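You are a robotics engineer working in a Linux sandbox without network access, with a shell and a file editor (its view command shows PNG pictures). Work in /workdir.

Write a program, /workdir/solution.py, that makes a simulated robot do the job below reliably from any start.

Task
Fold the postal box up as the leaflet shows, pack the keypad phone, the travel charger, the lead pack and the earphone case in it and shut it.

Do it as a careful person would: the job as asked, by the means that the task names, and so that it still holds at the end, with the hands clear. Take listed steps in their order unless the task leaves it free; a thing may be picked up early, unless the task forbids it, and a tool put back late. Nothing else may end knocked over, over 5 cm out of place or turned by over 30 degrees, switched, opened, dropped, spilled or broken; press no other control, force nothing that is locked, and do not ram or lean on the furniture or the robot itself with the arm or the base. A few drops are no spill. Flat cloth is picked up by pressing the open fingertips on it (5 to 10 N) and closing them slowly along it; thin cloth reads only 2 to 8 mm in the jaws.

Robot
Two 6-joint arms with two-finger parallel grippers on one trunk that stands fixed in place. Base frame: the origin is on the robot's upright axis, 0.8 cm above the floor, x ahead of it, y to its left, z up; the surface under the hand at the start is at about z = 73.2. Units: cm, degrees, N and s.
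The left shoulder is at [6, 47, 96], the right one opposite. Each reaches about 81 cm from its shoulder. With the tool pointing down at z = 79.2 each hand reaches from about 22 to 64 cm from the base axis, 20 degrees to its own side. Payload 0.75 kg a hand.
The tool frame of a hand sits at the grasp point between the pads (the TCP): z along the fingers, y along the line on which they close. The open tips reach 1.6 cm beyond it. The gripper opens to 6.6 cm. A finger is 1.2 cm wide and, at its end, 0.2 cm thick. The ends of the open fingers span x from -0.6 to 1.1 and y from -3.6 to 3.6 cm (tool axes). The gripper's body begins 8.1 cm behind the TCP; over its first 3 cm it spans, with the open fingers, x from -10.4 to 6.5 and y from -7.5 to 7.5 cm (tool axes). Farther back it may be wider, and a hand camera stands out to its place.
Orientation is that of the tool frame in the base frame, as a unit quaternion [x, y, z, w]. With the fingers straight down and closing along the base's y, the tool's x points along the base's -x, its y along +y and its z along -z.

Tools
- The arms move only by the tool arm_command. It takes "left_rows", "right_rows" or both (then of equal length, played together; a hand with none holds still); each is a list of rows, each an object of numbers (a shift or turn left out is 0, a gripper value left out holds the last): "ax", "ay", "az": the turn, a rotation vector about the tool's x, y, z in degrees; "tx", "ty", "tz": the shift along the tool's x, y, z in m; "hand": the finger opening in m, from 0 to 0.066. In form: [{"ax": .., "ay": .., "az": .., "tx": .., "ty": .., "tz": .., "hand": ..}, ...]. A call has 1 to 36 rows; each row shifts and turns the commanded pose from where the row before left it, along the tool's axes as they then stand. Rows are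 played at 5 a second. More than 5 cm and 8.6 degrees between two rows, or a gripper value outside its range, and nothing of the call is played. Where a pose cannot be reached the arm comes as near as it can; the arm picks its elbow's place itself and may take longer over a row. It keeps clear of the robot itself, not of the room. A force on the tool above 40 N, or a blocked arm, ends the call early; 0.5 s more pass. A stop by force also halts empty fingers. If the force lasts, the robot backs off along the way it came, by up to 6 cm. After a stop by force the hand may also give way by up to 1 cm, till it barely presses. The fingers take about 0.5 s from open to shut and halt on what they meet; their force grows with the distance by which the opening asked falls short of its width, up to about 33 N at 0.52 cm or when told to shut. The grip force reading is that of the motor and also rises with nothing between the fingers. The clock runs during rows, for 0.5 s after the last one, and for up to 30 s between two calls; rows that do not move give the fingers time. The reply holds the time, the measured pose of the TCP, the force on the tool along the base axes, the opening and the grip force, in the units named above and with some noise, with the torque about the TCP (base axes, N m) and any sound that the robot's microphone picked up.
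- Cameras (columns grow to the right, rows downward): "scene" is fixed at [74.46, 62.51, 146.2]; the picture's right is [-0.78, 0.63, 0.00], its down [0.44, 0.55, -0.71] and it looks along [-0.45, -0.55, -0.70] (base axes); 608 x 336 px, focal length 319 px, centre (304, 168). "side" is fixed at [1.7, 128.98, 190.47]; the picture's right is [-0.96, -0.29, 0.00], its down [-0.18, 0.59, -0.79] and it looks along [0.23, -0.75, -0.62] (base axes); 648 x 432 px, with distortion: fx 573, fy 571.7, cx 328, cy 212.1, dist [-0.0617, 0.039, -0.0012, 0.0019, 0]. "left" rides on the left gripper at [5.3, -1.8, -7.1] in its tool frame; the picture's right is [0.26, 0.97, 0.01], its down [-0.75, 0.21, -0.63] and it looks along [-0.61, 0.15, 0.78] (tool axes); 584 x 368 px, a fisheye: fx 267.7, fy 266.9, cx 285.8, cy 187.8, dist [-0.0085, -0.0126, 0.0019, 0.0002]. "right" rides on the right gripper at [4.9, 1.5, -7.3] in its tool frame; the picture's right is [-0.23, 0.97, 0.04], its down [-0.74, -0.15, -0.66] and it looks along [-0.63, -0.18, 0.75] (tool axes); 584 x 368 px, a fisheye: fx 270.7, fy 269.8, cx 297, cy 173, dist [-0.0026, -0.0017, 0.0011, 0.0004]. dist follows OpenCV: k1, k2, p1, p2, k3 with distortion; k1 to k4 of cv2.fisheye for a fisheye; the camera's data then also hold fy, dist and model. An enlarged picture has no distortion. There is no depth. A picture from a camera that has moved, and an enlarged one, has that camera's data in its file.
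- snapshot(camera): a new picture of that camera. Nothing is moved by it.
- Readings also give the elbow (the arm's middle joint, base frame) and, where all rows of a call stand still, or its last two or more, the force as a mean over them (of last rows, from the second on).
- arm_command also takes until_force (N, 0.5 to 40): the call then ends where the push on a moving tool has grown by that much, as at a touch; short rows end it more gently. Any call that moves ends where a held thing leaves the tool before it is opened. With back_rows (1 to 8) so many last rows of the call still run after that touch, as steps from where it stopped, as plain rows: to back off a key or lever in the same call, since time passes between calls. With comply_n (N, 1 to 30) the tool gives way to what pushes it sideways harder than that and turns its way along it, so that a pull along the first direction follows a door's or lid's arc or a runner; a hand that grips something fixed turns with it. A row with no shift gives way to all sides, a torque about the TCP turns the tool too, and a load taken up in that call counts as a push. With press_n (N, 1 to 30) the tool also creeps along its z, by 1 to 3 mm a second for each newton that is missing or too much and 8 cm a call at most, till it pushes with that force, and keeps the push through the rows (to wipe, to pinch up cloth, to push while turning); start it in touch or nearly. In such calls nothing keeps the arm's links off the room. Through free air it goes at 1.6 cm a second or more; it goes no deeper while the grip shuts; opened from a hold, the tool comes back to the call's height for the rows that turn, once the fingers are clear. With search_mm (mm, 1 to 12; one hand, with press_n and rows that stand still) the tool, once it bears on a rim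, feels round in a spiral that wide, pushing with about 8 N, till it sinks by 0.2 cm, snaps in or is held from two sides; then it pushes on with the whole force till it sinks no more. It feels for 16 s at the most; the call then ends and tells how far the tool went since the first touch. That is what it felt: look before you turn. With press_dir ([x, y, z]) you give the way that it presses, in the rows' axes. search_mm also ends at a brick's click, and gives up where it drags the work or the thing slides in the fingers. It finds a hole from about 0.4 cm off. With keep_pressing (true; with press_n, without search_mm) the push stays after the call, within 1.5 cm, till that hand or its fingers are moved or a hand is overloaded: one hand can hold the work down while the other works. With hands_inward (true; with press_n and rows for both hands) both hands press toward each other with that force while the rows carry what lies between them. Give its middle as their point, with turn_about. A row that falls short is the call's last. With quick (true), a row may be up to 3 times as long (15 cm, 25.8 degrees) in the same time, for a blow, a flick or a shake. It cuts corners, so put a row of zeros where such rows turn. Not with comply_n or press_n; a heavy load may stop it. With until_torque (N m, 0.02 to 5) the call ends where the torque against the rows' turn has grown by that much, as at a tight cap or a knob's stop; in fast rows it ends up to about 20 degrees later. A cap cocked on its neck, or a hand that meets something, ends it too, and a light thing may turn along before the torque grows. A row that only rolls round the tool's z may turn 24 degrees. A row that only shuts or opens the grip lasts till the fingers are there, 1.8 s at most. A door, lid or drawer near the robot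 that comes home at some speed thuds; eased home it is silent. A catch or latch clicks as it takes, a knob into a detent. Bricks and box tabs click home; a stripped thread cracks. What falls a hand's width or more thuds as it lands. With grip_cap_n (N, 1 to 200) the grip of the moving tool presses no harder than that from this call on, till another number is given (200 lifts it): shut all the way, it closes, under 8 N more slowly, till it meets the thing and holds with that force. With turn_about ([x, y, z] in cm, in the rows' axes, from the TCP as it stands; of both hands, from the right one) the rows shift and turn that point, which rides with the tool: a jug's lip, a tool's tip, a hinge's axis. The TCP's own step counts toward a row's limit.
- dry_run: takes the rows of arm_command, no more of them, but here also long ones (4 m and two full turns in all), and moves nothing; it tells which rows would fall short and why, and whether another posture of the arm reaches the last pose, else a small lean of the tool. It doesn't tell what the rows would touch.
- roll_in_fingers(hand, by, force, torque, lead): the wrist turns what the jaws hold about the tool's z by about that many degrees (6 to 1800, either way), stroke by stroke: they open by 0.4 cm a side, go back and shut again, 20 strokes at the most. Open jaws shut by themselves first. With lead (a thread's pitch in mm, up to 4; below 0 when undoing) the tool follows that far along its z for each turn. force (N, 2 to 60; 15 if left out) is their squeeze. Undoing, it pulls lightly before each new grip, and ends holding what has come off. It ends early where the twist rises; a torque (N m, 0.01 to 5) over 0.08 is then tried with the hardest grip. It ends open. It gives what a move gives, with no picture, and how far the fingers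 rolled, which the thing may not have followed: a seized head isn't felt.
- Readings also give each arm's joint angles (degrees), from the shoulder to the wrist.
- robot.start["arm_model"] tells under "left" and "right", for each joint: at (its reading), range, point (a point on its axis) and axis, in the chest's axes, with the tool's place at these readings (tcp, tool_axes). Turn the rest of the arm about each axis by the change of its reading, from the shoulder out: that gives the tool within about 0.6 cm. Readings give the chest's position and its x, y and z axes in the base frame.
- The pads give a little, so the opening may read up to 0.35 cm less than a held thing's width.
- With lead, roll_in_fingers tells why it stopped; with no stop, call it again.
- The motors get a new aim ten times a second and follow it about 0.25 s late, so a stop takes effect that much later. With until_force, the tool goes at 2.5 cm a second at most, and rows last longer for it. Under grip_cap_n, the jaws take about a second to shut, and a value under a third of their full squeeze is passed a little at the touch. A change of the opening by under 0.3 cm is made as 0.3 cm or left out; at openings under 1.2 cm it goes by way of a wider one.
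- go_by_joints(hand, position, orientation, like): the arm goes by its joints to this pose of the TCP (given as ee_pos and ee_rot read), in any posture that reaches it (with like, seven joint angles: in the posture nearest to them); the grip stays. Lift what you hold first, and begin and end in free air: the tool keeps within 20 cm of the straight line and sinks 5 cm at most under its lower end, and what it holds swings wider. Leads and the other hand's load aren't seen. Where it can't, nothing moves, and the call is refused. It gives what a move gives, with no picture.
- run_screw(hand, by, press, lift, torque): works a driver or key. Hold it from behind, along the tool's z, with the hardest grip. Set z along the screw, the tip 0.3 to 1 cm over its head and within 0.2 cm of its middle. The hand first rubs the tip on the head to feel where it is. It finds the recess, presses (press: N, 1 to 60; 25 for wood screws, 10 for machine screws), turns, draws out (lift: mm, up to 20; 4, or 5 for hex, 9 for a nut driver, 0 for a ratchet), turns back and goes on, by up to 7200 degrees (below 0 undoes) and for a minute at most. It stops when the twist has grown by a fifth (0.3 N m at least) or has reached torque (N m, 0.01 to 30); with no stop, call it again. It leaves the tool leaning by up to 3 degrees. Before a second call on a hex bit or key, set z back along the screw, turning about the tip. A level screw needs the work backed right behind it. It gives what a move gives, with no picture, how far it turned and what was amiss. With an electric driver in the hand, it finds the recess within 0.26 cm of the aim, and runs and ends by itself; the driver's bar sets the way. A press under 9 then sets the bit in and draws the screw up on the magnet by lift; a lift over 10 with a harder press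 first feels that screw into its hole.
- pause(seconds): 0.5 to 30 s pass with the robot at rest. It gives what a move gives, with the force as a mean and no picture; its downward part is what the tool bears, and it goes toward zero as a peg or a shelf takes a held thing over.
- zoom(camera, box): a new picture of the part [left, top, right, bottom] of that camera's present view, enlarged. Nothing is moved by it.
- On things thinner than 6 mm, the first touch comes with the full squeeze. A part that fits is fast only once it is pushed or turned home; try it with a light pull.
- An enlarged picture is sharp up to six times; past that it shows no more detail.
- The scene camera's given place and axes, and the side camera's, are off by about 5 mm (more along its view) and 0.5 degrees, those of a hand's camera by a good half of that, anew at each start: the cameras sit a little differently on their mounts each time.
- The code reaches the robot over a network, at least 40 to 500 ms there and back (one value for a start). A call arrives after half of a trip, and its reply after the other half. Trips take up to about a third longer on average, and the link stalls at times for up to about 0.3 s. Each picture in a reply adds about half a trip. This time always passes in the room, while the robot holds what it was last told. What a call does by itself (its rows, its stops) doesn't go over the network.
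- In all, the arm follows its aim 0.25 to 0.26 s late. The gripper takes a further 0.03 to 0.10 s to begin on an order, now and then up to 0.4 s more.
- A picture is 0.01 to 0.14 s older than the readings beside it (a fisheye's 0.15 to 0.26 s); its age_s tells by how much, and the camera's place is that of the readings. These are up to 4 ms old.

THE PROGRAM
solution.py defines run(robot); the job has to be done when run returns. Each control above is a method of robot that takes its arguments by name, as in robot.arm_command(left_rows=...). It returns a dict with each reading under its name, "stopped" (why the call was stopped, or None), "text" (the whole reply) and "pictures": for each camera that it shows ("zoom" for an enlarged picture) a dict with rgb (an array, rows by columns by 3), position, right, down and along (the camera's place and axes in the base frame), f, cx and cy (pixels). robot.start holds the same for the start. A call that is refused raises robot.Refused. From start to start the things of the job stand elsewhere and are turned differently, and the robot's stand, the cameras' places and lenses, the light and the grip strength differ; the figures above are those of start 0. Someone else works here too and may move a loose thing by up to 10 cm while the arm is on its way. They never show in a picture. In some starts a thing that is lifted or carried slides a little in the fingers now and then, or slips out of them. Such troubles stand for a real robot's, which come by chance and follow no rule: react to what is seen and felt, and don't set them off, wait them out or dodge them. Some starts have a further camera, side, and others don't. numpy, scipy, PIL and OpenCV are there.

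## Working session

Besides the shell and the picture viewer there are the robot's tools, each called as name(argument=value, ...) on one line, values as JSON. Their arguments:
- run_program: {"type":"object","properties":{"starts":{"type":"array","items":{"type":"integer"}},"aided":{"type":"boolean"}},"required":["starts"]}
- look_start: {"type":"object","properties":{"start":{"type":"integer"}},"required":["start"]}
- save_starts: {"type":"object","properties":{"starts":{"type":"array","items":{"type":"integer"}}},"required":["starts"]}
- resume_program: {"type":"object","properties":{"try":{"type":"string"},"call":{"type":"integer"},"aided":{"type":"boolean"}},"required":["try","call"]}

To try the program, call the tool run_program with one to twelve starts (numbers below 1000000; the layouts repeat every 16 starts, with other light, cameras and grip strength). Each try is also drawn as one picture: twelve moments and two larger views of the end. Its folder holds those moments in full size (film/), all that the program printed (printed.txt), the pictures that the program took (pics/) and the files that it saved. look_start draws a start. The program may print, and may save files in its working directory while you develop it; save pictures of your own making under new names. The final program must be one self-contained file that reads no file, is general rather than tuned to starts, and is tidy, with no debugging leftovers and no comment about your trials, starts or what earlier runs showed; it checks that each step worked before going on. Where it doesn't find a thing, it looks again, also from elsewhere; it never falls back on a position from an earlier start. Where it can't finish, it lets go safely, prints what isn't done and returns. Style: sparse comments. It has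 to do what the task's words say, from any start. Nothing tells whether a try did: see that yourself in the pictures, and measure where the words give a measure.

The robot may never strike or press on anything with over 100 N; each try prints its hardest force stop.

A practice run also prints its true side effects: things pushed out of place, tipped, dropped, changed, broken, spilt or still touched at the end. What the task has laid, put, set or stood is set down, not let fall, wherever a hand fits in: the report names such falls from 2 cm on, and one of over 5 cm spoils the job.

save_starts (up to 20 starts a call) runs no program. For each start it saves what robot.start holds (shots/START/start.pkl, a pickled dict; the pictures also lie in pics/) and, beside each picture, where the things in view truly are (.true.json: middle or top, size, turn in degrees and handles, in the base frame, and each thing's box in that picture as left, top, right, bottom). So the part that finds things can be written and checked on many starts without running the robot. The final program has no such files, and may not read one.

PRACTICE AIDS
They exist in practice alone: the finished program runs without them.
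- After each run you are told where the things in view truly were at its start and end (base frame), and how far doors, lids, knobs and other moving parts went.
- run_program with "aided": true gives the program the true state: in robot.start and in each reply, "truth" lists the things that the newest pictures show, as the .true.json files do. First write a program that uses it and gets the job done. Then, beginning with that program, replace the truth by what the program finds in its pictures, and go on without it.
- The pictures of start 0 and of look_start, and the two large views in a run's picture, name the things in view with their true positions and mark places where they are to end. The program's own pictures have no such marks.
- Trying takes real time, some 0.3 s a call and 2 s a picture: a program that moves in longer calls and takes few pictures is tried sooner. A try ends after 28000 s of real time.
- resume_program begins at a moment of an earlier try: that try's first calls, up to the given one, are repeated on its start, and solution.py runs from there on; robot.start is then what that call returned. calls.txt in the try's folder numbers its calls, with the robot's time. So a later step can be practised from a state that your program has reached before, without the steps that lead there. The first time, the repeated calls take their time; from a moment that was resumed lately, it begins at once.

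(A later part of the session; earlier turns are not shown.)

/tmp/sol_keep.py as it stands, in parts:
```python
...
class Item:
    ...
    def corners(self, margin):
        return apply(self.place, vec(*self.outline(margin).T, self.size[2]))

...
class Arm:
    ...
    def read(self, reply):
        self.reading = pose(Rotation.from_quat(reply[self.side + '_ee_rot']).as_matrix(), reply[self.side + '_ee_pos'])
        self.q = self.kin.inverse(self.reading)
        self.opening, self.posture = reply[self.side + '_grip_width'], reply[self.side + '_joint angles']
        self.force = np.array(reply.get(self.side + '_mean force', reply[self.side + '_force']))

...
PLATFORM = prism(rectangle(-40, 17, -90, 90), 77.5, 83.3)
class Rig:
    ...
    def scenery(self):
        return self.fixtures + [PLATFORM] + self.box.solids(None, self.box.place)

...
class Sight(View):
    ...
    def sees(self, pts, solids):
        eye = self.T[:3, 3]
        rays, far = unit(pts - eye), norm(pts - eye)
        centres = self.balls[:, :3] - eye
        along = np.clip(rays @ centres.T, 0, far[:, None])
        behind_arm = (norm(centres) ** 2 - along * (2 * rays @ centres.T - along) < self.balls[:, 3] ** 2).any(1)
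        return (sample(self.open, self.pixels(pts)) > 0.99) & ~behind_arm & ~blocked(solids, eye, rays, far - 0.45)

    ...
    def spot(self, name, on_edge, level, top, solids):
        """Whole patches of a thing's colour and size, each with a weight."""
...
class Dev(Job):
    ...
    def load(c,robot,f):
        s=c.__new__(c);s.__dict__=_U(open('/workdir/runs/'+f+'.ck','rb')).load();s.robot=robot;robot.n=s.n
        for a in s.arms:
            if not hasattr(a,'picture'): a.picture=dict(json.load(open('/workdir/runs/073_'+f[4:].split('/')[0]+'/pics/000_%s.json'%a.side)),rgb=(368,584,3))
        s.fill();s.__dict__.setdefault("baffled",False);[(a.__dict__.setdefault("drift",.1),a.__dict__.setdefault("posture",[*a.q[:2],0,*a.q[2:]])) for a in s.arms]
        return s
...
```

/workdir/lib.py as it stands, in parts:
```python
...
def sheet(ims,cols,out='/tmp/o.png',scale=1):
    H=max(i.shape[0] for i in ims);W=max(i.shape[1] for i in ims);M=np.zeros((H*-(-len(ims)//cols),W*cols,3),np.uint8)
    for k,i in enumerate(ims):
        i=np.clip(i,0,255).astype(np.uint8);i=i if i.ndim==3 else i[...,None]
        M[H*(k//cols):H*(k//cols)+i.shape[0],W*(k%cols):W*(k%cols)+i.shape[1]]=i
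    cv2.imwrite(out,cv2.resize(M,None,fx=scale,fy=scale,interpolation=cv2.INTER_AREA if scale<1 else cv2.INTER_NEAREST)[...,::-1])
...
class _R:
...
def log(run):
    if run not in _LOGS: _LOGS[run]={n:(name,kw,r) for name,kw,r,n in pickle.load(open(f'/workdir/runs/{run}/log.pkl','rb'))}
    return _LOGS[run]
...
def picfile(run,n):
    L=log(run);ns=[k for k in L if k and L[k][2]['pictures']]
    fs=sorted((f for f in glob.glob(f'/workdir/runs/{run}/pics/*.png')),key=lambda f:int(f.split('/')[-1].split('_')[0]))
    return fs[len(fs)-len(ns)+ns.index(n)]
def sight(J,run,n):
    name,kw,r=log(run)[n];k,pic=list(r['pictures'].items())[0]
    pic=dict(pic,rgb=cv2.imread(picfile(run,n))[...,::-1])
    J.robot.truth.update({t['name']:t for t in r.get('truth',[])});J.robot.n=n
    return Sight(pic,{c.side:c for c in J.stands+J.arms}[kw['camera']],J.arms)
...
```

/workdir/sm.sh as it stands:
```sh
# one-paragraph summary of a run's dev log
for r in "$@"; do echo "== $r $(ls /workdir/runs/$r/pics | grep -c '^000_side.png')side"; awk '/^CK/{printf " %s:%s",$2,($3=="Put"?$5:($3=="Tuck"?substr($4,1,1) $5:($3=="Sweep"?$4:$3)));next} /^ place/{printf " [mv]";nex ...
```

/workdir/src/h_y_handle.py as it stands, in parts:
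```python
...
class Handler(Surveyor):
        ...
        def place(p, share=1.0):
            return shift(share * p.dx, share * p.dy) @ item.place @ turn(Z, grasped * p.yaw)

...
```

```bash
cd /workdir; grep -v "^  *\(n\|note\)" runs/093_start130/dev.txt | cut -c1-200 | head -80; cat runs/093_start130/printed.txt | tail -30
```

```text
cameras ['scene', 'right', 'left', 'side']
survey 70 [-0.22  0.02 -0.04]
DONE survey 70 t=117
CK 70 Sweep side+ 171 t=117
 place [38.5 -1.3] 140.0 -> [37.6  4.4] 98.0 fault 0.3
  look 92 [38.5 -1.3] 140.0 d0.03 ag0.87  
  look 101 [38.2  1.7] 128.0 d0.08 ag0.87  
 place [38.2  1.7] 128.0 -> [37.7  4.1] 96.0 fault 0.3
  look 123 [38.2  1.8] 129.0 d0.07 ag0.86  
  look 132 [38.6  2.3] 128.0 d0.06 ag0.88  
 place [38.6  2.3] 128.0 -> [37.3  5.5] 147.0 fault 0.3
  look 154 [38.6  2.3] 128.0 d0.03 ag0.90  
  look 163 [38.7  2.9] 130.0 d0.01 ag0.87  
 plan along=-1.6 pitch=22.7 lean=-30.2 last_lean=-13.2 spin=0.0 hx=-5.4 hy=0.5 hturn=-66.1 hlean=7.0 hpitch=-4.4 fault=1.4 score=1.6 left
  look 178 [38.7  3. ] 130.0 d0.06 ag0.89  
    . 183   e [-0.1 -0.4 -0. ] w 6.6 m0.0  box [ 0.1 -0.  -0. ] 0 0 
    . 184 side+ 38/0  e [-1.2 -1.   0.5] w 6.6 m0.0  box [ 0.1 -0.  -0. ] 0 0 
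    . 185   e [ 0.1 -0.2  0. ] w 6.6 m0.0  box [ 0.1 -0.  -0. ] 0 0 
  look 189 [38.7  3. ] 130.0 d0.03 ag0.87  side+=0/0 front ear+=0/0 back ear+=-1/0
    . 194   e [-0.2 -0.3 -0.1] w 6.6 m0.0  box [ 0. -0. -0.] 0 0 
    . 195 side+ 38/26  e [ 0.4 -0.3 -0.9] w 6.6 m0.0  box [ 0. -0. -0.] 0 0 
    . 196   e [ 0.1  0.  -0. ] w 6.6 m0.0  box [-0.1  0.  -0. ] 0 0 
  look 200 [38.7  3. ] 131.0 d0.06 ag0.87  side+=8/8 front ear+=0/0 back ear+=-0/0
    . 204 side+ 18/13  e [ 0.2 -0.1 -0.2] w 6.6 m0.0  box [-0.  0. -0.] 0 0 
    . 205 side+ 38/26  e [ 0.6 -0.1 -0.6] w 6.6 m0.9  box [-0.  0. -0.] 0 0 
    . 206 side+ 58/60  e [-0.1  0.1  0.3] w 6.6 m3.3  box [-0.  0. -0.] 0 0 
    . 207 side+ 77/77  e [-0.1  0.1  0.1] w 6.6 m2.5  box [-0.  0. -0.] 0 0 
    . 208 side+ 97/98  e [-0.3  0.2  0.3] w 6.05 m2.1  box [-0.  0. -0.] 0 0 
    . 209 side+ 117/116  e [-0.2  0.2  0.2] w 4.25 m1.3  box [-0.  0. -0.] 0 0 
    . 210 side+ 136/137  e [-0.4  0.2  0.2] w 3.0 m0.7  box [-0.  0. -0.] 0 0 
    . 211 side+ 156/148  e [-0.2  0.2  0.5] w 3.0 m-0.7  box [-0.  0. -0.] 0 0 
    . 212 side+ 171/161  e [-0.2  0.3  0.6] w 2.9 m1.2  box [-0.  0. -0.] 0 0 
    . 213 side+ 171/161  e [-0.2  0.3  0.6] w 2.92 m3.3  box [-0.  0. -0.] 0 0 
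    . 214 side+ 171/161  e [-0.2  0.3  0.5] w 2.9 m5.4  box [-0.  0. -0.] 0 0 
    . 215 side+ 79/90  e [ 0.   0.2 -0.2] w 6.58 m0.0  box [-0.  0. -0.] 0 0 
  look 222 [38.7  2.9] 131.0 d0.03 ag0.91  side+=90/90 front ear+=-42/-41 back ear+=-40/-41
CK 222 Sweep side- 171 t=352
 place [38.7  2.9] 131.0 -> [37.3  6.6] 101.0 fault 0.3
  look 234 [38.7  2.9] 131.0 d0.02 ag0.93  
    . 240   e [-0.3  0.2  0.2] w 0.3 m0.0  box [ 1.3 -1.9  0.1] -8 0 
  look 247 [39.3  5.5] 123.0 d0.08 ag0.93  
 place [39.3  5.5] 123.0 -> [36.1 11.6] -171.0 fault 0.2
  item 253 travel charger calls 2 err [0.2 0.1] -1 [ 0.1 -0.4] box [25.   0.3] tilt 0
 transfer 253 travel charger [25.3 26.2] -> [25.2 37.4] dx=-0.1 dy=11.2 yaw=-1.0 along=0.0 pitch=1.0 spin=180.0 flip=0.0 fault=0.0 score=0.0 left
trying again: the travel charger has moved
  look 261 [39.3  5.4] 123.0 d0.05 ag0.91  side-=0/nan front ear-=0/nan back ear-=-1/0
CK 261 Sweep side- 173 t=427
 place [39.3  5.4] 123.0 -> [33.9 11. ] -179.0 fault 0.2
  item 267 travel charger calls 2 err [0.2 0.1] -1 [0. 0.] box [25.   0.2] tilt 0
 transfer 267 travel charger [25.4 26.2] -> [25.7 38.2] dx=0.3 dy=11.9 yaw=-1.1 along=-0.0 pitch=0.4 spin=180.0 flip=180.0 fault=0.0 score=0.0 left
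trying again: the travel charger has moved
  look 274 [39.4  5.4] 123.0 d0.06 ag0.91  side-=0/nan front ear-=-0/nan back ear-=-1/0
CK 274 Sweep side- 175 t=455
 place [39.4  5.4] 123.0 -> [34.6 11.5] -175.0 fault 0.2
  item 280 travel charger calls 2 err [0.3 0.1] -1 [-0.1 -0.2] box [25.1  0.3] tilt 0
 transfer 280 travel charger [25.3 26.3] -> [25.5 38. ] dx=0.2 dy=11.7 yaw=-0.5 along=0.0 pitch=-0.0 spin=180.0 flip=0.0 fault=0.0 score=0.0 left
trying again: the travel charger has moved
  look 287 [39.3  5.4] 123.0 d0.05 ag0.92  side-=0/nan front ear-=-0/nan back ear-=-0/0
CK 287 Sweep side- 177 t=484
 place [39.3  5.4] 123.0 -> [37.   2.3] 98.0 fault 0.4
  look 297 [39.4  5.5] 123.0 d0.08 ag0.90  
    . 303   e [-0.1  0.2  0.1] w 0.25 m0.0  box [-0.4  0.1 -0. ] 0 0 
  look 310 [39.6  5. ] 123.0 d0.07 ag0.92  
 place [39.6  5. ] 123.0 -> [38.4  9.3] 94.0 fault 0.4
  item 316 travel charger calls 2 err [0.3 0.1] 0 [-0.1 -0. ] box [25.6  0.6] tilt 0
 transfer 316 travel charger [25.3 26.3] -> [26.1 31.7] dx=0.8 dy=5.4 yaw=-1.8 along=-0.0 pitch=0.1 spin=180.0 flip=180.0 fault=0.0 score=0.0 left
trying again: the travel charger has moved
  look 324 [39.6  5. ] 123.0 d0.06 ag0.91  side-=0/nan front ear-=-0/nan back ear-=-1/0
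CK 324 Sweep side- 179 t=561
 place [39.6  5. ] 123.0 -> [39.5  4.5] 86.0 fault 0.3
  look 335 [39.5  5. ] 123.0 d0.06 ag0.90  
    . 341   e [-0.1  0.3  0.2] w 0.3 m0.0  box [-0.4 -1.  -0. ] -2 0 
  look 348 [40.7  5.3] 121.0 d0.11 ag0.93  
 place [40.7  5.3] 121.0 -> [37.6  5.8] 94.0 fault 0.3
  look 359 [40.7  5.3] 121.0 d0.10 ag0.93  
    . 365   e [-0.3  0.2  0.1] w 0.28 m0.0  box [ 0.1 -0.4 -0. ] 0 0 
  look 372 [41.1  5.9] 121.0 d0.10 ag0.91  
 place [41.1  5.9] 121.0 -> [38.   2.9] 94.0 fault 0.3
  look 383 [41.1  5.9] 121.0 d0.01 ag0.92  
    . 389   e [0.1 0.1 0. ] w 0.28 m0.0  box [-0.1 -0.  -0. ] 0 0 
```

```bash
cd /workdir; bash sm.sh 093_start130 093_start137 093_start135 093_start132 093_start133; ls runs/093_start130/pics | sed -n 20,45p | tr '\n' ' '; cat src/h_x_survey.py
```

```text
== 093_start130 1side
 <<cameras ['scene', 'right', 'left', 'side']>> 70:side+ [mv].. [mv].. [mv]...... 222:side- [mv].. [mv] {the travel charger has moved}. 261:side- [mv] {the travel charger has moved}. 274:side- [mv] {the travel charger has moved}. 287:side- [mv].. [mv] {the travel charger has moved}. 324:side- [mv].. [mv].. [mv].. {the hands find no room}. <<the side- does not stay folded>> 402:side- [mv] {the travel charger has moved}. 416:side- [mv] {the travel charger has moved}. 444:side- [mv].. [mv] {the travel charger has moved}. 482:side- [mv] {the travel charger has moved}. 495:side- [mv] {the travel charger has moved}. <<the side- does not stay folded>> 516:side- [mv] {the travel charger has moved}. 531:side- [mv].. [mv] {the travel charger has moved}. 568:side- [mv].. [mv] {the travel charger has moved}. 611:side- [mv].. [mv].. [mv] {the travel charger has moved}. 680:side- [mv].. [mv].. [mv] {the travel charger has moved}. <<the side- does not stay folded>>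 742:side- [mv].. [mv] {the travel charger has moved}. 794:side- [mv].. [mv].. [mv] {the travel charger has moved}. 855:side- [mv] {the travel charger has moved}. 869:side- [mv].. [mv].. [mv].. {the hands find no room}. 945:side- [mv].. [mv] {the travel charger has moved}. <<the side- does not stay folded>> <<not done: raise sides, turn in ears, roll front wall, fold lid edges, raise back wall, pac>>
== 093_start137 1side
 <<cameras ['scene', 'right', 'left']>> 65:side-... 110:side+ [mv]........ 247:fear+ [mv].. [mv].. [mv].... 359:fear-.. 386:bear+.. 414:bear- [mv].... 462:bear-.. 489:side+.. 518:side-.. 547:Roll..... 629:wing+ [mv].. [mv].. [mv]........ {the wing+ does not come up}. 781:wing+ [mv].. [mv].. [mv].... 874:wing- [mv]........ {the wing- does not come up}. 965:wing-.... 1017:flap... 1056:Lid. ?. {F3 (right} ? ?. 1105:case {F3 (left}. 1119:case {F4 (left} ? ? ? <<the box does not look as it should>> 1144:case {F3 (left} ? ? ? <<the box does not look as it should>> 1168:case ? ? ? {the box does not look as it should} ? ? ? <<the box does not look as it should>> 1215:case [mv] ? ? ? {the box does not look as it should} ? ? ? <<the box does not look as it should>> <<not done: pack, shut lid>>
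== 093_start135 1side
 <<cameras ['scene', 'right', 'left', 'side']>> 90:side- [mv]..... 215:side+ [mv]..... 286:bear-.. 315:bear-.. 345:bear+.. 375:fear+.. 404:fear- [mv].... 457:side+.. 487:side-.. 517:Roll [mv]...... 608:wing- [mv]..... 675:wing+... ?. 734:flap [mv]..... 801:Lid [mv]..... 870:case.. 904:phone [mv].. ?.. 978:pack ?.. <<the travel charger is not to be found>> <<the travel charger is not to be found>> <<the travel charger is not to be found>> <<the travel charger is not to be found>> <<not done: pack, shut lid>>
== 093_start132 1side
 <<cameras ['scene', 'right', 'left', 'side']>> T 72:side-... 119:side+ [mv].. [mv]... 189:side+. {F3 (left}. 218:side+ [mv].... 280:bear- [mv].... 334:fear-.. 365:fear+ [mv].... 418:bear+ [mv].... 495:side+.. 525:side-.. 552:Roll.... 623:wing+ [mv].. [mv].. [mv].... T T T. 809:wing- [mv]..... 876:wing+ [mv].... 936:flap.... 989:Lid... 1035:case.. 1070:phone.. 1103:pack [mv].... 1163:charger... 1207:Shut... 1263:Shut... 1317:Shut... <<the lid does not stay shut>>. 1379:Shut [mv]. {F1 (left} ? ? ? <<the box does not look as it should>>. 1418:Shut...
== 093_start133 1side
 <<cameras ['scene', 'right', 'left']>> <<the blank is not to be found>> <<the blank is not to be found>> 448:side+..... 508:side+ [mv].... 571:side- [mv]... ?.. 684:bear+.. 712:bear+.. 739:fear-.. 768:fear+. ? ? ? 802:bear- [mv].... 850:bear-.. 877:side+.. 906:side-.. 936:Roll.... 1005:wing+ [mv]..... 1070:wing-.... 1122:flap... 1162:Lid [mv]... ?.. 1230:case.. 1263:phone [mv].... 1319:pack.. 1351:charger [mv]..... 1416:Shut.. ?.
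006_zoom.png 010_zoom.json 010_zoom.png 011_zoom.json 011_zoom.png 012_scene.json 012_scene.png 013_side.json 013_side.png 014_left.json 014_left.png 015_right.json 015_right.png 018_left.json 018_left.png 020_left.json 020_left.png 023_left.json 023_left.png 025_left.json 025_left.png 028_left.json 028_left.png 030_left.json 030_left.png 034_left.json 

SHEET_WIDTH, SHEET_LEAN, SHEET_HEIGHT = 42.6, 17.3, 26.5
LEAFLET = prism(np.array([(-1, -1), (1.15, -1), (1.15, 1), (1, 1)]) * (SHEET_LEAN, SHEET_HEIGHT),
                -SHEET_WIDTH / 2, SHEET_WIDTH / 2) @ turn(X, -90)


class Surveyor(Watcher):
    """Gets to know the table, and uses the flat blank as a target for measuring the arms' and cameras' errors."""

    def balance(self, sights, pts, tint, ranks):
        """Takes the colour cast out of each camera by the darker or the brighter of these points."""
        for camera in {sight.camera for sight in sights}:
            seen = np.vstack([sample(sight.rgb, sight.pixels(pts))[sight.sees(pts, [PLATFORM])]
                              for sight in sights if sight.camera is camera])
            if len(seen) > 40:
                low, high = np.percentile(seen.sum(1), ranks)
                gains = tint / (np.median(seen[(seen.sum(1) >= low) & (seen.sum(1) <= high)], 0) + 1)
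                camera.gains = gains / gains.mean()
        for sight in sights:
            sight.develop()

    def calibrate(self, sights, reaches):
        self.fit(sights, {'place': np.array([5, 5, 2, 10]), **{sight.camera: sight.camera.SPREAD for sight in sights}}, reaches)
        self.table = self.box.place[2, 3] - HALF
        return self.agreement(sights)

    def find_blank(self, sights):
        def attempt(place):
            self.box.place = place
            for sight in sights:
                sight.camera.errors = 0 * sight.camera.SPREAD
            self.balance(sights, apply(place, FACES.point), CARD_TINT, (40, 85))
            return self.calibrate(sights, (4, 4, 3, 2, 1.5, 1, 0.6, 0.4))

        self.box = Box(shift(42, 0, self.table))
        self.balance(sights, block(np.arange(28, 62, 2), np.arange(-48, 49, 2), [self.table]), np.array([0.97, 1, 1.03]), (10, 40))
        return attempt(max(self.guesses(sights, 25, [(yaw - 50, yaw, yaw + 50) for yaw in range(0, 360, 90)]), key=attempt))

    def find_leaflet(self, sights):
        """The leaflet is a white sheet that leans back on the dark mat."""
        across = np.linspace(-0.48, 0.48, 15) * SHEET_WIDTH
        face = np.array([(t * SHEET_LEAN, y, t * SHEET_HEIGHT) for t in (0.03, 0.1, 0.3, 0.6) for y in across])
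        around = np.vstack([block((-1, -3), across, [0]), block((0, 2, 4), np.r_[across[[0, -1]] * 1.1, across[[0, -1]] * 1.2], [0])])
        masks = [sight.softened(2 * sight.pale + sight.card - 1, 0.7, (60, 0, self.table)) for sight in sights]

        def place(p):
            return shift(p.x, p.y, self.table) @ turn(Z, p.yaw)

        def cost(p):
            return sum(sign * sample(mask, sight.pixels(apply(place(p), pts))).sum(1)
                       for sight, mask in zip(sights, masks) for sign, pts in ((-1, face), (1.5, around)))

        foot = place(min((self.search(cost, dict(x=(45, 62, 85), y=(-30, 0, 30), yaw=(-40, 0, 40))) for _ in range(3)), key=lambda p: p.score))
        self.fixtures = [LEAFLET @ inv(foot)]

    def plan_view(self, sights, masks):
        """For each square centimetre of the table's plane, the share of the pictures in which a mask holds."""
        grid = block(np.arange(110), np.arange(-80, 80), [self.table])
        seen = np.array([sight.sees(grid, self.fixtures + [PLATFORM]) for sight in sights])
        marked = np.array([sample(mask, sight.pixels(grid)) for sight, mask in zip(sights, masks)])
        return grid, np.float32((marked * seen).sum(0) / (seen.sum(0) + 0.1))

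    def find_top(self, sights):
        """The table has a wooden rim round its mat, and the room's wall at its right end."""
        grid, wood = self.plan_view(sights, [sight.card for sight in sights])
        wood = cv2.GaussianBlur((wood * (distance(self.box.solids(None, self.box.place), grid) > 1)).reshape(110, -1).T, (0, 0), 1.5)
        along = np.linspace(-0.48, 0.48, 40)
        ring = np.vstack([block((-0.5, 0.5), along, [0]), block(along[::2], (-0.5, 0.5), [0])])

        def line(p, ring, margin):
            return apply(shift(p.x, p.y) @ turn(Z, p.yaw), ring * vec(p.depth + margin, p.width + margin, 0)[..., None, :])[..., :2]

        def cost(p):
            return (sample(wood, line(p, ring, -11) - grid[0, :2]) - sample(wood, line(p, ring, -2) - grid[0, :2])).sum(1)

        ranges = dict(x=(40, 58, 75), y=(-20, 0, 20), yaw=(-25, 0, 25), depth=(62, 70, 78), width=(108, 120, 132))
        best = min((self.search(cost, ranges, 50) for _ in range(4)), key=lambda p: p.score)
        self.top = line(best, vec(*rectangle(-0.5, 0.5, -0.5, 0.5).T, 0), 0)
        self.walls = [prism(line(best, vec(*rectangle(-2, 2, -2, -0.5).T, 0), 0), 0, 300)]

    def find_item(self, name, sights, on_edge=False):
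        """Notes the thing where most of these pictures agree that it lies."""
        others = self.things(self.items.get(name))
        found = [(weight, item) for sight in sights for weight, item in sight.spot(name, on_edge, self.table, self.top, self.scenery())
                 if name != 'travel charger' or distance(others, item.place[:3, 3]) > 0]

        def support(entry):
            return entry[0] + sum(weight for weight, item in found if gap(item.place, entry[1].place)[0] < 1.5)

        if found:
            self.items[name] = max(found, key=support)[1]
        return bool(found)

    def find_clutter(self, sights):
        grid, taken = self.plan_view(sights, [sight.card + sight.pale for sight in sights])
        known = self.fixtures + self.things() + self.box.solids(None, self.box.place)
        for hull in clumps(grid[(taken > 0.7) & (distance(known, grid) > 4) & (outside_by(self.top, grid) < -4), :2], 1):
            place, length, width = enclosing(hull, self.table)
            if width > 3:
                self.fixtures.append(prism(rectangle(-length, length, -width, width) / 2, -12, 12) @ inv(place))

    def viewpoints(self, arm, target, near, far, slant=52, count=1000):
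        """Free poses, as joint angles, from which the hand's camera has the target just beyond the fingers."""
        draw = self.random.uniform
        R = rot(Z, draw(-180, 180, count)) @ rot(X, slant * draw(0, 1, count) ** 0.7) @ rot(Z, draw(-180, 180, count)) @ DOWN
        T = pose(R, target + draw(-3, 3, (count, 3)) * (1, 1, 0)) @ shift(z=-draw(near, far, count)) @ turn(X, draw(-24, -8, count)) @ inv(arm.camera)
        cost, q = self.hand_cost(arm, T, WIDE, self.box.solids(None, self.box.place), room=4)
        other, balls = self.other(arm), arm.balls(q, WIDE)
        cost += self.crowding(balls, other.balls(other.aim, other.opening)) + short_of(-T[:, 2, 2], 0.45)
        cost += short_of(distance(self.fixtures + [PLATFORM], balls[0][:, :-7]) - balls[1][:-7], 3).max(1)
        return q[cost == 0]

    def look_from(self, arm, q):
        with suppress(Failed):
            self.travel(arm, arm.true_pose(q), WIDE, rest=2)
        return self.snap(arm)

    def tour(self, arm, count=12):
        """Pictures of the blank with the joints in as many different positions as may be."""
        options = self.viewpoints(arm, apply(self.box.place, 7.5 * Y) + 8 * arm.sign * Y, 24, 36)
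        chosen, sights = [arm.aim], []
        for _ in range(count):
            chosen.append(options[norm((options[:, None] - chosen) / options.std(0)).min(1).argmax()])
        while len(chosen) > 1:
            chosen = sorted(chosen[1:], key=lambda q: gap(arm.goal, arm.true_pose(q))[1] + np.abs(q - arm.aim).max())
            sights.append(self.look_from(arm, chosen[0]))
        self.park(arm)
        return sights

    def peek(self, pts, near, far, slant=52):
        """A picture by a free hand, from where the fewest of these points are hidden."""
        def hidden(option):
            arm, q = option
            sights[arm].T = arm.camera_pose(q)
            return 0.001 * np.abs(q - arm.aim).max() - sights[arm].sees(pts, hiding).mean()

        sights, hiding = {arm: Sight(arm.picture, arm, self.arms, WIDE) for arm in self.arms if not arm.engaged}, self.scenery()
        options = [(arm, q) for arm in sights for q in self.viewpoints(arm, pts.mean(0), near, far, slant)[:15]]
        return [self.look_from(*min(options, key=hidden))] if options else []

    def overview(self):
        return [self.snap(camera) for camera in self.stands + self.arms]

    def close_ups(self):
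        pts = apply(self.box.place, self.box.outline())
        return [self.enlarge(stand, np.vstack([pts, pts + 5 * Z])) for stand in self.stands]

    def survey(self):
        sights = self.overview()
        for _ in range(3):
            self.find_blank(sights)
            self.find_leaflet(sights)
            self.find_top(sights)
            early = self.close_ups()
            for arm in self.arms:
                self.park(arm)
            first = self.close_ups() + self.overview()
            self.find_blank(first)
            toured = [sight for arm in self.arms for sight in self.tour(arm)]
            sights = self.overview()
            every = early + first + toured + sights
            self.balance(every, apply(self.box.place, FACES.point), CARD_TINT, (40, 85))
            self.calibrate(every, (2.5, 2, 1.5, 1, 0.6, 0.4, 0.25))
            if self.agreement(toured) > 0.65 and min(self.agreement(first), self.agreement(sights)) > 0.45:
                break
        else:
            raise Failed('the blank is not to be found')
        self.find_leaflet(every)
        self.find_top(toured + sights)
        for name in ITEMS:
            if not self.find_item(name, toured + sights):
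                self.locate(name)
        self.find_clutter(toured + sights)

    def look(self, loose=()):
        sights = self.close_ups() + [self.snap(arm) for arm in self.arms]
        wanted = EDGES.panel == list(PANELS).index(loose[0].names[0] if loose else 'front')
        for _ in range(3):
            if self.measure(sights, loose):
                return True
            frames = (self.box.place @ stacked(self.box.panels()))[EDGES.panel[wanted]]
            sights += self.peek(carried(frames, EDGES.point[wanted]), 18, 30) or self.overview()
        if self.agreement(sights) < 0.4:
            raise Failed('the box does not look as it should')
        return False

    def locate(self, name):
        """Looks at a thing from close above, and all over the table where it is not there."""
        def found(sights):
            return self.find_item(name, sights) or attempt > 2 and self.find_item(name, sights, True)

        for attempt in range(10):
            if name in self.items and found(self.peek(self.items[name].corners(1), 20, 29, 20 + 4 * attempt)):
                return self.items[name]
            if attempt == 1:
                for arm in self.arms:
                    self.park(arm)
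            if not found(self.overview()) and attempt:
                found(self.peek(block((35, 55), np.add((-8, 8), (35, -35, 12, -12)[attempt % 4]), [self.table]), 28, 38))
        raise Failed(f'the {name} is not to be found')
```

```bash
cd /workdir; cat src/c_item.py src/f_sight.py src/h_watch.py; cat map.py
```

```text
# Rough length, width and height, and the colour that marks each thing.
ITEMS = {
    'keypad phone': ((11.2, 4.85, 1.65), lambda r, g, b, pale: r > 1.12 * g + np.maximum(g - b, 0) + 6),
    'lead pack': ((9.5, 4.5, 2.0), lambda r, g, b, pale: g > 1.1 * np.maximum(r, b) + 5),
    'earphone case': ((5.65, 5.05, 2.05), lambda r, g, b, pale: (b > 1.65 * r + 6) & (b > 1.3 * g)),
    'travel charger': ((5.8, 3.65, 2.1), lambda r, g, b, pale: (pale > 0.5) & (g < 0.58 * (r + b))),
}


class Item:
    """A thing to be packed; its place is the middle of its underside, with x along it."""

    def __init__(self, name, place, size):
        self.name, self.place, self.size = name, place, np.array(size)
        self.on_edge = size[2] > 3

    def outline(self, margin=0.0):
        long, wide = self.size[:2] / 2 + margin
        return rectangle(-long, long, -wide, wide)

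    def corners(self, margin):
        return apply(self.place, vec(*self.outline(margin).T, self.size[2]))

    @property
    def solid(self):
        return prism(self.outline(), -5, self.size[2]) @ inv(self.place)


CARD_TINT = np.array([1.19, 1.0, 0.7])


class Stand:
    """A camera that is fixed in the room."""

    SPREAD = np.array([0.5, 0.5, 1.0, 0.009, 0.009, 0.009])

    def __init__(self, start, side):
        self.side, self.view = side, View(start['pictures'][side])
        self.errors, self.gains = np.zeros(6), np.ones(3)

    def camera_pose(self, q, errors):
        return self.view.T @ twist(errors)


class Sight(View):
    """A picture, with where the arms were in it."""

    def __init__(self, pic, camera, arms, opening=None):
        super().__init__(pic)
        self.camera, self.q = camera, None
        self.open = np.zeros((self.h, self.w), np.float32)
        self.open[3:-3, 3:-3] = 1
        balls = [np.c_[arm.balls(arm.q, arm.opening)][-13 * (arm is camera):] for arm in arms]
        self.balls = np.vstack(balls) + (0, 0, 0, 0.6)
        if camera in arms:
            self.q = camera.kin.inverse(self.T @ inv(camera.camera))
            cv2.circle(self.open, (self.w // 2, self.h // 2), int(0.485 * self.w) + 100, 0, 200)
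            for finger in fingers(opening or camera.opening):
                outline = cv2.convexHull(np.int32(self.pixels(finger, camera.camera @ twist(camera.errors[12:]))))
                cv2.fillConvexPoly(self.open, outline, 0)
                cv2.polylines(self.open, [outline], True, 0, 24)
        self.develop()

    def develop(self):
        self.T = self.camera.camera_pose(self.q, self.camera.errors)
        self.colour = cv2.GaussianBlur(np.float32(self.rgb * self.camera.gains), (0, 0), 0.7)
        red, green, blue = cv2.split(cv2.GaussianBlur(self.colour, (0, 0), 1.0))
        self.card = np.clip(20 * (red - blue) / (red + green + blue + 30) - 1.1, 0, 1) * (red < 1.7 * green) * (red > green)
        self.tone = self.colour[..., 0] - 0.5 * self.colour[..., 2]
        self.pale = np.float32(self.colour.min(2) > min(20 + 1.7 * np.percentile(green[self.open > 0], 15), 150)) * (1 - self.card)

    def softened(self, mask, size, at):
        return cv2.GaussianBlur(mask * self.open, (0, 0), size * self.f[0] / norm(self.T[:3, 3] - at))

    def sees(self, pts, solids):
        eye = self.T[:3, 3]
        rays, far = unit(pts - eye), norm(pts - eye)
        centres = self.balls[:, :3] - eye
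        along = np.clip(rays @ centres.T, 0, far[:, None])
        behind_arm = (norm(centres) ** 2 - along * (2 * rays @ centres.T - along) < self.balls[:, 3] ** 2).any(1)
        return (sample(self.open, self.pixels(pts)) > 0.99) & ~behind_arm & ~blocked(solids, eye, rays, far - 0.45)

    def edges(self, box, others, reach, bent=None, chosen=slice(None)):
        """Seeks the card's outline and its dark cut edges within reach of where they should be."""
        index = np.arange(len(EDGES.panel))[chosen]
        frames, eye = (box.place @ stacked(box.panels(bent)))[EDGES.panel[index]], self.T[:3, 3]
        pts, normal, fluted = carried(frames, EDGES.point[index]), frames[:, :3, 2], EDGES.fluted[index]
        way = carried(frames, EDGES.point[index] + EDGES.way[index]) - pts
        ray, out = unit(pts - eye), np.cross(way, normal)
        across = unit(np.cross(way, ray))
        face, band = -(ray * normal).sum(1), -(ray * out).sum(1)
        across *= np.where((across * out).sum(1) < 0, -1, 1)[:, None]
        lift = HALF * np.sign(face) * np.where(band < 0, 1, fluted - 1.0)
        scale, slabs = self.f[0] / norm(pts - eye), box.solids(bent, box.place)
        beyond = pts + across * np.maximum(0.45, 3.5 / scale)[:, None]
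        outline = ~blocked(slabs, eye, unit(beyond - eye), 999)
        width = 2 * HALF * abs((across * normal).sum(1)) * scale * (band > 0)
        raised = EDGES.cut[index] & (pts[:, 2] > box.place[2, 3] + 1.2)
        due = (outline | raised | fluted & (width > 0.8)) & self.sees(pts + normal * HALF * np.sign(face)[:, None], slabs + others)
        if not due.any():
            return None
        index, lift, pts, normal, way, across, scale, outline, width = (
            a[due] for a in (index, lift, pts, normal, way, across, scale, outline, width))
        pts = pts + normal * lift[:, None]
        px = self.pixels(pts)
        tangent, outward = self.pixels(pts + 0.2 * way) - px, unit(self.pixels(pts + 0.1 * across) - px)[:, None]
        steps = np.linspace(-1, 1, 31)
        span = np.maximum(reach * scale, 2.5)[:, None, None] * outward
        line, side = px[:, None] + span * steps[:, None], (1.5 + width / 2)[:, None, None] * outward
        inner, middle, outer = (sum(sample(self.tone, line + k * side + t * tangent[:, None]) for t in (-1, 0, 1)) for k in (-1, 0, 1))
        within, without = (sample(self.card, line + k * (side + 2 * outward)) for k in (-1, 1))
        strength = np.where(outline[:, None], abs(inner - outer), 1.3 * (abs(inner - middle) + abs(outer - middle))) / (inner.max(1)[:, None] + 30)
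        rows, peaks = np.arange(len(px)), (strength >= np.roll(strength, 1, 1)) & (strength > np.roll(strength, -1, 1))
        merit = strength * peaks * within * np.where(outline[:, None], 1 - 0.7 * without, without) * (1 - 0.5 * steps ** 2)
        best = merit[:, 1:-1].argmax(1) + 1
        before, top, after = (strength[rows, best + k] for k in (-1, 0, 1))
        step = steps[best] + np.clip((after - before) / np.maximum(2 * top - before - after, 1e-6), -1, 1) / 30
        spot = px + span[:, 0] * step[:, None]
        plane = unit(np.cross(self.rays(spot, np.eye(4)), self.rays(spot + unit(tangent), np.eye(4))))
        return SimpleNamespace(sight=self, panel=EDGES.panel[index], point=EDGES.point[index] + lift[:, None] * Z, plane=plane,
                               found=merit[rows, best] > 0.14, due=np.where(outline, 0.5, 0.3), blur=np.hypot(0.6 / scale, 0.03 + reach / 8), px=px, spot=spot)

    def spot(self, name, on_edge, level, top, solids):
        """Whole patches of a thing's colour and size, each with a weight."""
        size, marks = np.take(ITEMS[name][0], (0, 2, 1) if on_edge else (0, 1, 2)), ITEMS[name][1]
        eye, found = self.T[:3, 3], []
        px = np.argwhere(marks(*cv2.split(self.colour), self.pale) & (self.open > 0))[:, ::-1]
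        pts = self.on_plane(np.vstack([px, (0, 0)]), level)
        for hull in clumps(pts[outside_by(top, pts) < 1, :2], 0.5):
            raised = np.float32(hull + (eye[:2] - hull) * 0.85 * size[2] / (eye[2] - level))
            area, foot = cv2.intersectConvexConvex(hull, raised) if len(hull) > 3 else (0, None)
            if area > 0.5 * size[0] * size[1]:
                place, length, width = enclosing(foot, level)
                misfit = max(abs(length / size[0] - 1), abs(width / size[1] - 1))
                around = vec(*(hull + 0.3 * unit(hull - hull.mean(0))).T, level + 0.8)
                if misfit < 0.27 + 0.2 * on_edge and area > 0.7 * length * width and self.sees(around, solids).mean() > 0.87:
                    weight = self.f[0] * (eye[2] - level) ** 4 / norm(eye - place[:3, 3]) ** 5 / max(misfit, 0.15)
                    found.append((weight, Item(name, place, (length, width, size[2]))))
        return found


class Watcher(Planner):
    """Finds the box in the pictures and keeps track of it."""

    JITTER = np.repeat((0.04, 0.0008), 3)

    def __init__(self, robot):
        super().__init__(robot)
        self.stands = [Stand(robot.start, name) for name in robot.start['pictures'] if name not in SIDES]

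    def snap(self, camera):
        return Sight(self.robot.snapshot(camera=camera.side)['pictures'][camera.side], camera, self.arms)

    def enlarge(self, stand, pts):
        view = stand.view
        px = view.pixels(pts, stand.camera_pose(None, stand.errors))
        low = np.clip(px.min(0) - 10, 0, (view.w - 60, view.h - 40))
        high = np.clip(px.max(0) + 10, low + (60, 40), (view.w, view.h))
        reply = self.robot.zoom(camera=stand.side, box=[int(v) for v in (*low, *high)])
        return Sight(reply['pictures']['zoom'], stand, self.arms)

    def matches(self, sights, reach, *more):
        others = [PLATFORM] + self.fixtures + self.things()
        return [match for match in (sight.edges(self.box, others, reach, *more) for sight in sights) if match]

    def guesses(self, sights, far, yaws):
        """For each range of turns, the place where the box covers the most card."""
        start, pts = self.box.place, carried(stacked(self.box.panels())[FACES.panel], FACES.point)
        masks, middle = [sight.softened(sight.card, 0.6, start[:3, 3]) for sight in sights], shift(*pts.mean(0)[:2])

        def place(p):
            return shift(p.dx, p.dy) @ start @ middle @ turn(Z, p.yaw) @ inv(middle)

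        def cost(p):
            return -100 * sum(sample(mask, sight.pixels(apply(place(p), pts))).mean(1) for sight, mask in zip(sights, masks))

        return [place(self.search(cost, dict(dx=(-far, 0, far), dy=(-far, 0, far), yaw=yaw), 18, 30)) for yaw in yaws]

    def fit(self, sights, spreads, reaches, chosen=slice(None)):
        """Adjusts the box's place, creases and cameras, each within its spread, till the edges lie on those seen."""
        box = self.box
        spreads = {**spreads, **dict.fromkeys(sights, self.JITTER)}
        state = {'place': np.r_[box.place[:3, 3], heading(box.place)], **box.angles, **dict.fromkeys(sights, np.zeros(6)),
                 **{camera: camera.errors for camera in self.arms + self.stands}}
        ends = np.cumsum([np.size(spread) for spread in spreads.values()])
        slots = {key: np.arange(end - np.size(spread), end).reshape(np.shape(spread)) for (key, spread), end in zip(spreads.items(), ends)}
        x = np.zeros(ends[-1])
        for camera in set(self.arms + self.stands) & set(spreads):
            x[slots[camera]], state[camera] = camera.errors / spreads[camera], 0

        def value(key, x):
            return state[key] + x[..., slots[key]] * spreads[key] if key in slots else state[key]

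        def place(x):
            return pose(rot(Z, value('place', x)[..., 3]), value('place', x)[..., :3])

        def misses(match, x):
            sight = match.sight
            eye = sight.camera.camera_pose(sight.q, value(sight.camera, x)) @ twist(value(sight, x))
            frames = (inv(eye) @ place(x))[..., None, :, :] @ stacked(panel_poses({name: value(name, x) for name in PANELS}))
            return (carried(frames[:, match.panel], match.point) * match.plane).sum(-1) * match.found / match.blur

        for reach in reaches:
            parts = []
            for match in self.matches(sights, reach, None, chosen):
                used = np.hstack([slots[key] for key in ('place', *PANELS, match.sight, match.sight.camera) if key in slots])
                miss = misses(match, np.vstack([x, x + 0.002 * np.eye(len(x))[used]]))
                parts.append((used, x[used], miss[0], (miss[1:] - miss[0]) / 0.002))
            for loose in (4, 2, 1, 1):
                known, pull = np.eye(len(x)), x.copy()
                for used, then, miss, slope in parts:
                    miss = miss + (x[used] - then) @ slope
                    weighted = slope * 0.3 / (1 + (miss / loose / 2) ** 2) ** 2
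                    known[np.ix_(used, used)] += weighted @ slope.T
                    pull[used] += weighted @ miss
                x = x - np.linalg.solve(known, pull)
            box.place = place(x)
            box.angles = {name: float(value(name, x)) for name in PANELS}
            for sight in sights:
                sight.camera.errors = value(sight.camera, x)
                sight.T = sight.camera.camera_pose(sight.q, sight.camera.errors) @ twist(value(sight, x))
        doubt = np.sqrt(np.diag(np.linalg.inv(known)))
        return {key: doubt[slot] * spreads[key] for key, slot in slots.items()}

    def agreement(self, sights, chosen=slice(None)):
        return np.concatenate([np.zeros(10)] + [match.found for match in self.matches(sights, 0.25, None, chosen)]).mean()

    def follow(self, sights, chosen):
        """Finds the box's place by the chosen edges, also where it has been moved."""
        def attempt(place):
            self.box.place = place
            self.fit(sights, {'place': np.array([2, 2, 0.001, 5])}, (1.6, 1.6, 1, 0.6, 0.4), chosen)
            return self.agreement(sights, chosen), self.box.place

        tried = [attempt(self.box.place)]
        if tried[0][0] < 0.55:
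            tried += [attempt(place) for place in self.guesses(sights, 12, [(yaw - 12, yaw, yaw + 12) for yaw in (-24, 0, 24)])]
        self.box.place = max(tried, key=lambda entry: entry[0] + 0.08 * (entry is tried[0]))[1]

    def scan(self, sights, loose):
        """Tries the loose creases through their ranges."""
        def bent(angles):
            return {name: angle for group, angle in zip(loose, angles) for name in group.names}

        def merit(angles, reach):
            return sum((match.found - match.due).sum() for match in self.matches(sights, reach, bent(angles)))

        reach = 0.9 if 'lid' in loose[-1].names else 0.4
        rough = sorted(product(*(np.arange(group.low, group.high + 1, 7.0) for group in loose)), key=lambda angles: -merit(angles, reach))
        fine = [np.add(near, step) for near in rough[:4] for step in product((-2.3, 0, 2.3), repeat=len(loose))]
        self.box.angles.update(bent(max(fine, key=lambda angles: merit(angles, 0.3))))

    def measure(self, sights, loose):
        """Brings the box up to date; tells whether the loose panels were seen well."""
        names = {name for group in loose for name in group.names}
        moved = np.array([bool(lineage(name) & names) for name in PANELS])[EDGES.panel]
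        self.follow(sights, ~moved)
        if loose:
            self.scan(sights, loose)
        spreads = {name: 8.0 if name in names else 3.0 for name, angle in self.box.angles.items() if name in names or angle}
        before = self.box.angles
        doubt = self.fit(sights, {'place': np.array([1, 1, 0.001, 3]), **spreads}, (0.5, 0.35, 0.25))
        self.box.angles.update({name: before[name] for name in spreads if name not in names})
        return self.agreement(sights) > 0.55 and (not loose or doubt[loose[0].names[0]] < 2.5 and self.agreement(sights, moved) > 0.5)
exec(open('/workdir/lib.py').read())
def planmap(J,run):
    pic=dict(log(run)[0][2]['pictures']['scene'],rgb=cv2.imread(f'/workdir/runs/{run}/pics/000_scene.png')[...,::-1]);v=View(pic)
    v2=View(dict(json.load(open(f'/workdir/runs/{run}/pics/000_side.json')),rgb=cv2.imread(f'/workdir/runs/{run}/pics/000_side.png')[...,::-1]))
    g=block(np.arange(110,0,-.33),np.arange(80,-80,-.33),[J.table]);n=len(np.arange(110,0,-.33))
    im=(sample(v.rgb,v.pixels(g).reshape(n,-1,2))//2+sample(v2.rgb,v2.pixels(g).reshape(n,-1,2))//2).copy()
    def ed(m,c):
        m=np.uint8(m.reshape(n,-1));im[m>cv2.erode(m,np.ones((3,3)))]=c
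    ed(outside_by(J.top,g)<0,(0,255,0))
    for f in J.fixtures[:1]+J.fixtures[3:]: ed(distance([f],g)<0,(255,0,0))
    for f in J.things(): ed(distance([f],g)<0,(255,255,0))
    return im
if __name__=='__main__':
    ims=[]
    for run in sys.argv[1:]:
        J=Dev.load(_R(),f'{run}/look{looks(run)[0]}');im=planmap(J,run);cv2.putText(im,run[9:],(5,20),0,.7,(255,255,255),2);ims.append(im)
    sheet(ims,4)
```

```bash
cd /workdir; cat lib.py; ls runs/093_start130/pics | grep png | grep -E "^2[5-6]" | tr '\n' ' '; ls runs/093_start135/pics | grep png | tail -22 | tr '\n' ' '; ls runs/093_start137/pics | grep png | grep -E "^(10[5-9]|110)" | tr '\n' ' '
```

```text
import glob,json,pickle,sys,time,os
for _f in sorted(glob.glob('/workdir/src/[a-w]_*.py'))+['/workdir/src/x_dev.py','/workdir/src/x_job.py']: exec(compile(open(_f).read(),_f,'exec'))
np.set_printoptions(precision=2,suppress=True,linewidth=200)
STARTS=sorted(int(d.split('/')[-1]) for d in glob.glob('/workdir/shots/*'))
def start(s): return pickle.load(open(f'/workdir/shots/{s}/start.pkl','rb'))
def truth(s):
    D={}
    for f in glob.glob(f'/workdir/shots/{s}/pics/000_*.true.json'):
        T=json.load(open(f));D.update({t['name']:t for t in (T if isinstance(T,list) else T['things'])})
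    return D
def sheet(ims,cols,out='/tmp/o.png',scale=1):
    H=max(i.shape[0] for i in ims);W=max(i.shape[1] for i in ims);M=np.zeros((H*-(-len(ims)//cols),W*cols,3),np.uint8)
    for k,i in enumerate(ims):
        i=np.clip(i,0,255).astype(np.uint8);i=i if i.ndim==3 else i[...,None]
        M[H*(k//cols):H*(k//cols)+i.shape[0],W*(k%cols):W*(k%cols)+i.shape[1]]=i
    cv2.imwrite(out,cv2.resize(M,None,fx=scale,fy=scale,interpolation=cv2.INTER_AREA if scale<1 else cv2.INTER_NEAREST)[...,::-1])
def overlay(J,S,reach=.3):
    ims=[]
    for s in S:
        im=np.clip(s.colour*1.3,0,255).astype(np.uint8);im[s.open<.5]//=2
        for m in J.matches([s],reach):
            for p,f in zip(m.px,m.found): cv2.circle(im,tuple(np.int32(p*16)),12,(0,255,0) if f else (255,0,0),-1,cv2.LINE_AA,4)
        ims.append(im)
    return ims
class _R:
    class Refused(Exception): pass
_LOGS={}
def log(run):
    if run not in _LOGS: _LOGS[run]={n:(name,kw,r) for name,kw,r,n in pickle.load(open(f'/workdir/runs/{run}/log.pkl','rb'))}
    return _LOGS[run]
def looks(run): return sorted(int(f.split('look')[-1][:-3]) for f in glob.glob(f'/workdir/runs/{run}/look*.ck'))
def picfile(run,n):
    L=log(run);ns=[k for k in L if k and L[k][2]['pictures']]
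    fs=sorted((f for f in glob.glob(f'/workdir/runs/{run}/pics/*.png')),key=lambda f:int(f.split('/')[-1].split('_')[0]))
    return fs[len(fs)-len(ns)+ns.index(n)]
def sight(J,run,n):
    name,kw,r=log(run)[n];k,pic=list(r['pictures'].items())[0]
    pic=dict(pic,rgb=cv2.imread(picfile(run,n))[...,::-1])
    J.robot.truth.update({t['name']:t for t in r.get('truth',[])});J.robot.n=n
    return Sight(pic,{c.side:c for c in J.stands+J.arms}[kw['camera']],J.arms)
def relook(run,n,extra=0,name='look'):
    r=_R();J=Dev.load(r,f'{run}/{name}{n}');L=log(run);r.truth={t['name']:t for t in L[n][2].get('truth',[])};S=[]
    while n+1 in L:
        n+=1
        if L[n][0] in('zoom','snapshot'): S.append(sight(J,run,n))
        elif extra and L[n+1][0]=='snapshot':
            extra-=1
            for a in J.arms: a.read(L[n][2])
        else: break
    return J,S
def trueangles(J): return {k:v for k,v in J.tangles(J.robot.truth.values()).items()}
def crop(s,im,pt,r,size=400):
    c=s.pixels(pt);h=r*s.f[0]/norm(pt-s.T[:3,3]);k=size/2/h
    return cv2.warpAffine(im,np.array([[k,0,size/2-k*c[0]],[0,k,size/2-k*c[1]]]),(size,size),flags=cv2.INTER_CUBIC)
250_scene.png 251_side.png 252_left.png 253_right.png 258_zoom.png 259_zoom.png 260_left.png 261_right.png 940_right.png 947_zoom.png 948_zoom.png 949_left.png 950_right.png 952_right.png 954_left.png 955_scene.png 956_side.png 957_left.png 958_right.png 960_left.png 975_zoom.png 976_zoom.png 977_left.png 978_right.png 988_zoom.png 989_zoom.png 990_left.png 991_right.png 993_left.png 997_left.png 1050_right.png 1068_zoom.png 1069_left.png 106_zoom.png 1070_right.png 107_left.png 1081_zoom.png 1082_left.png 1083_right.png 108_right.png 1091_zoom.png 1092_left.png 1093_right.png 1107_zoom.png 1108_left.png 1109_right.png 
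```

```bash
cd /workdir; cat > /tmp/a.py <<'E'
exec(open('/workdir/lib.py').read())
run='093_start130';L=log(run)
for n in range(248,262):
    name,kw,r=L[n];print(n,name,kw.get('camera',''),np.array(r['left_ee_pos']),r['stopped'], picfile(run,n).split('/')[-1] if r['pictures'] else '')
E
python3 /tmp/a.py; ls runs/093_start130/pics | grep png | sort -n | sed -n 75,100p | tr '\n' ' '
```

```text
175_left.png 176_right.png 183_zoom.png 184_zoom.png 185_left.png 186_right.png 199_zoom.png 200_zoom.png 201_left.png 202_right.png 211_zoom.png 212_zoom.png 213_left.png 214_right.png 223_zoom.png 224_zoom.png 225_left.png 226_right.png 246_zoom.png 247_zoom.png 248_left.png 249_right.png 250_scene.png 251_side.png 252_left.png 253_right.png Traceback (most recent call last):
  File "/tmp/a.py", line 4, in <module>
    name,kw,r=L[n];print(n,name,kw.get('camera',''),np.array(r['left_ee_pos']),r['stopped'], picfile(run,n).split('/')[-1] if r['pictures'] else '')
                                                             ~^^^^^^^^^^^^^^^
KeyError: 'left_ee_pos'
```

```bash
cd /workdir; sed -i "s/np.array(r\['left_ee_pos'\]),r\['stopped'\]/r.get('left_ee_pos')/" /tmp/a.py; python3 /tmp/a.py;  ls runs/093_start130/pics | grep png | sort -n | sed -n 100,120p | tr '\n' ' '; ls runs/093_start130/pics | grep -c png
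```

```text
248 snapshot scene None 276_scene.png
249 snapshot side None 277_side.png
250 snapshot left None 278_left.png
251 snapshot right None 279_right.png
252 arm_command  [24.84, 23.89, 90.15] 
253 snapshot left None 281_left.png
254 arm_command  [24.84, 23.89, 90.15] 
255 go_by_joints  [24.8, 23.92, 90.02] 
256 arm_command  [27.83, 28.09, 86.63] 
257 snapshot left None 285_left.png
258 zoom scene None 286_zoom.png
259 zoom side None 287_zoom.png
260 snapshot left None 288_left.png
261 snapshot right None 289_right.png
253_right.png 258_zoom.png 259_zoom.png 260_left.png 261_right.png 272_zoom.png 273_zoom.png 274_left.png 275_right.png 276_scene.png 277_side.png 278_left.png 279_right.png 281_left.png 285_left.png 286_zoom.png 287_zoom.png 288_left.png 289_right.png 290_scene.png 291_side.png 552
```

```bash
cd /workdir; cat > /tmp/a.py <<'E'
exec(open('/workdir/lib.py').read())
run='093_start130';L=log(run)
r=_R();r.truth={};J=Dev.load(r,run+'/look257')
ims=[]
for n in (253,257):
    for a in J.arms: a.read(L[n-1][2])
    s=sight(J,run,n);ims+= [s.rgb,np.dstack([255*s.pale,255*s.open,255*s.card])]
    print(s.spot('travel charger',False,J.table,J.top,J.scenery()))
    it=J.items['travel charger'];print(it.place,it.size, [ (w,i.place[:3,3],i.size) for w,i in s.spot('travel charger',False,J.table,J.top,[])], s.sees(it.corners(.3),[PLATFORM]))
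sheet(ims,2)
E
python3 /tmp/a.py
```

```text
[(np.float64(60.55359949211611), <__main__.Item object at 0x7fb048ba5f30>)]Traceback (most recent call last):
  File "/tmp/a.py", line 9, in <module>
    it=J.items['travel charger'];print(it.place,it.size, [ (w,i.place[:3,3],i.size) for w,i in s.spot('travel charger',False,J.table,J.top,[])], s.sees(it.corners(.3),[PLATFORM]))
                                                                                               ~~~~~~^^^^^^^^^^^^^^^^^^^^^^^^^^^^^^^^^^^^^^^^^
  File "/workdir/src/f_sight.py", line 110, in spot
    if misfit < 0.27 + 0.2 * on_edge and area > 0.7 * length * width and self.sees(around, solids).mean() > 0.87:
                                                                         ~~~~~~~~~^^^^^^^^^^^^^^^^
  File "/workdir/src/f_sight.py", line 55, in sees
    return (sample(self.open, self.pixels(pts)) > 0.99) & ~behind_arm & ~blocked(solids, eye, rays, far - 0.45)
                                                                         ~~~~~~~^^^^^^^^^^^^^^^^^^^^^^^^^^^^^^^
  File "/workdir/src/a_base.py", line 123, in blocked
    planes = np.asarray(solids, np.float32).swapaxes(0, 1)
numpy.exceptions.AxisError: axis2: axis 1 is out of bounds for array of dimension 1
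```

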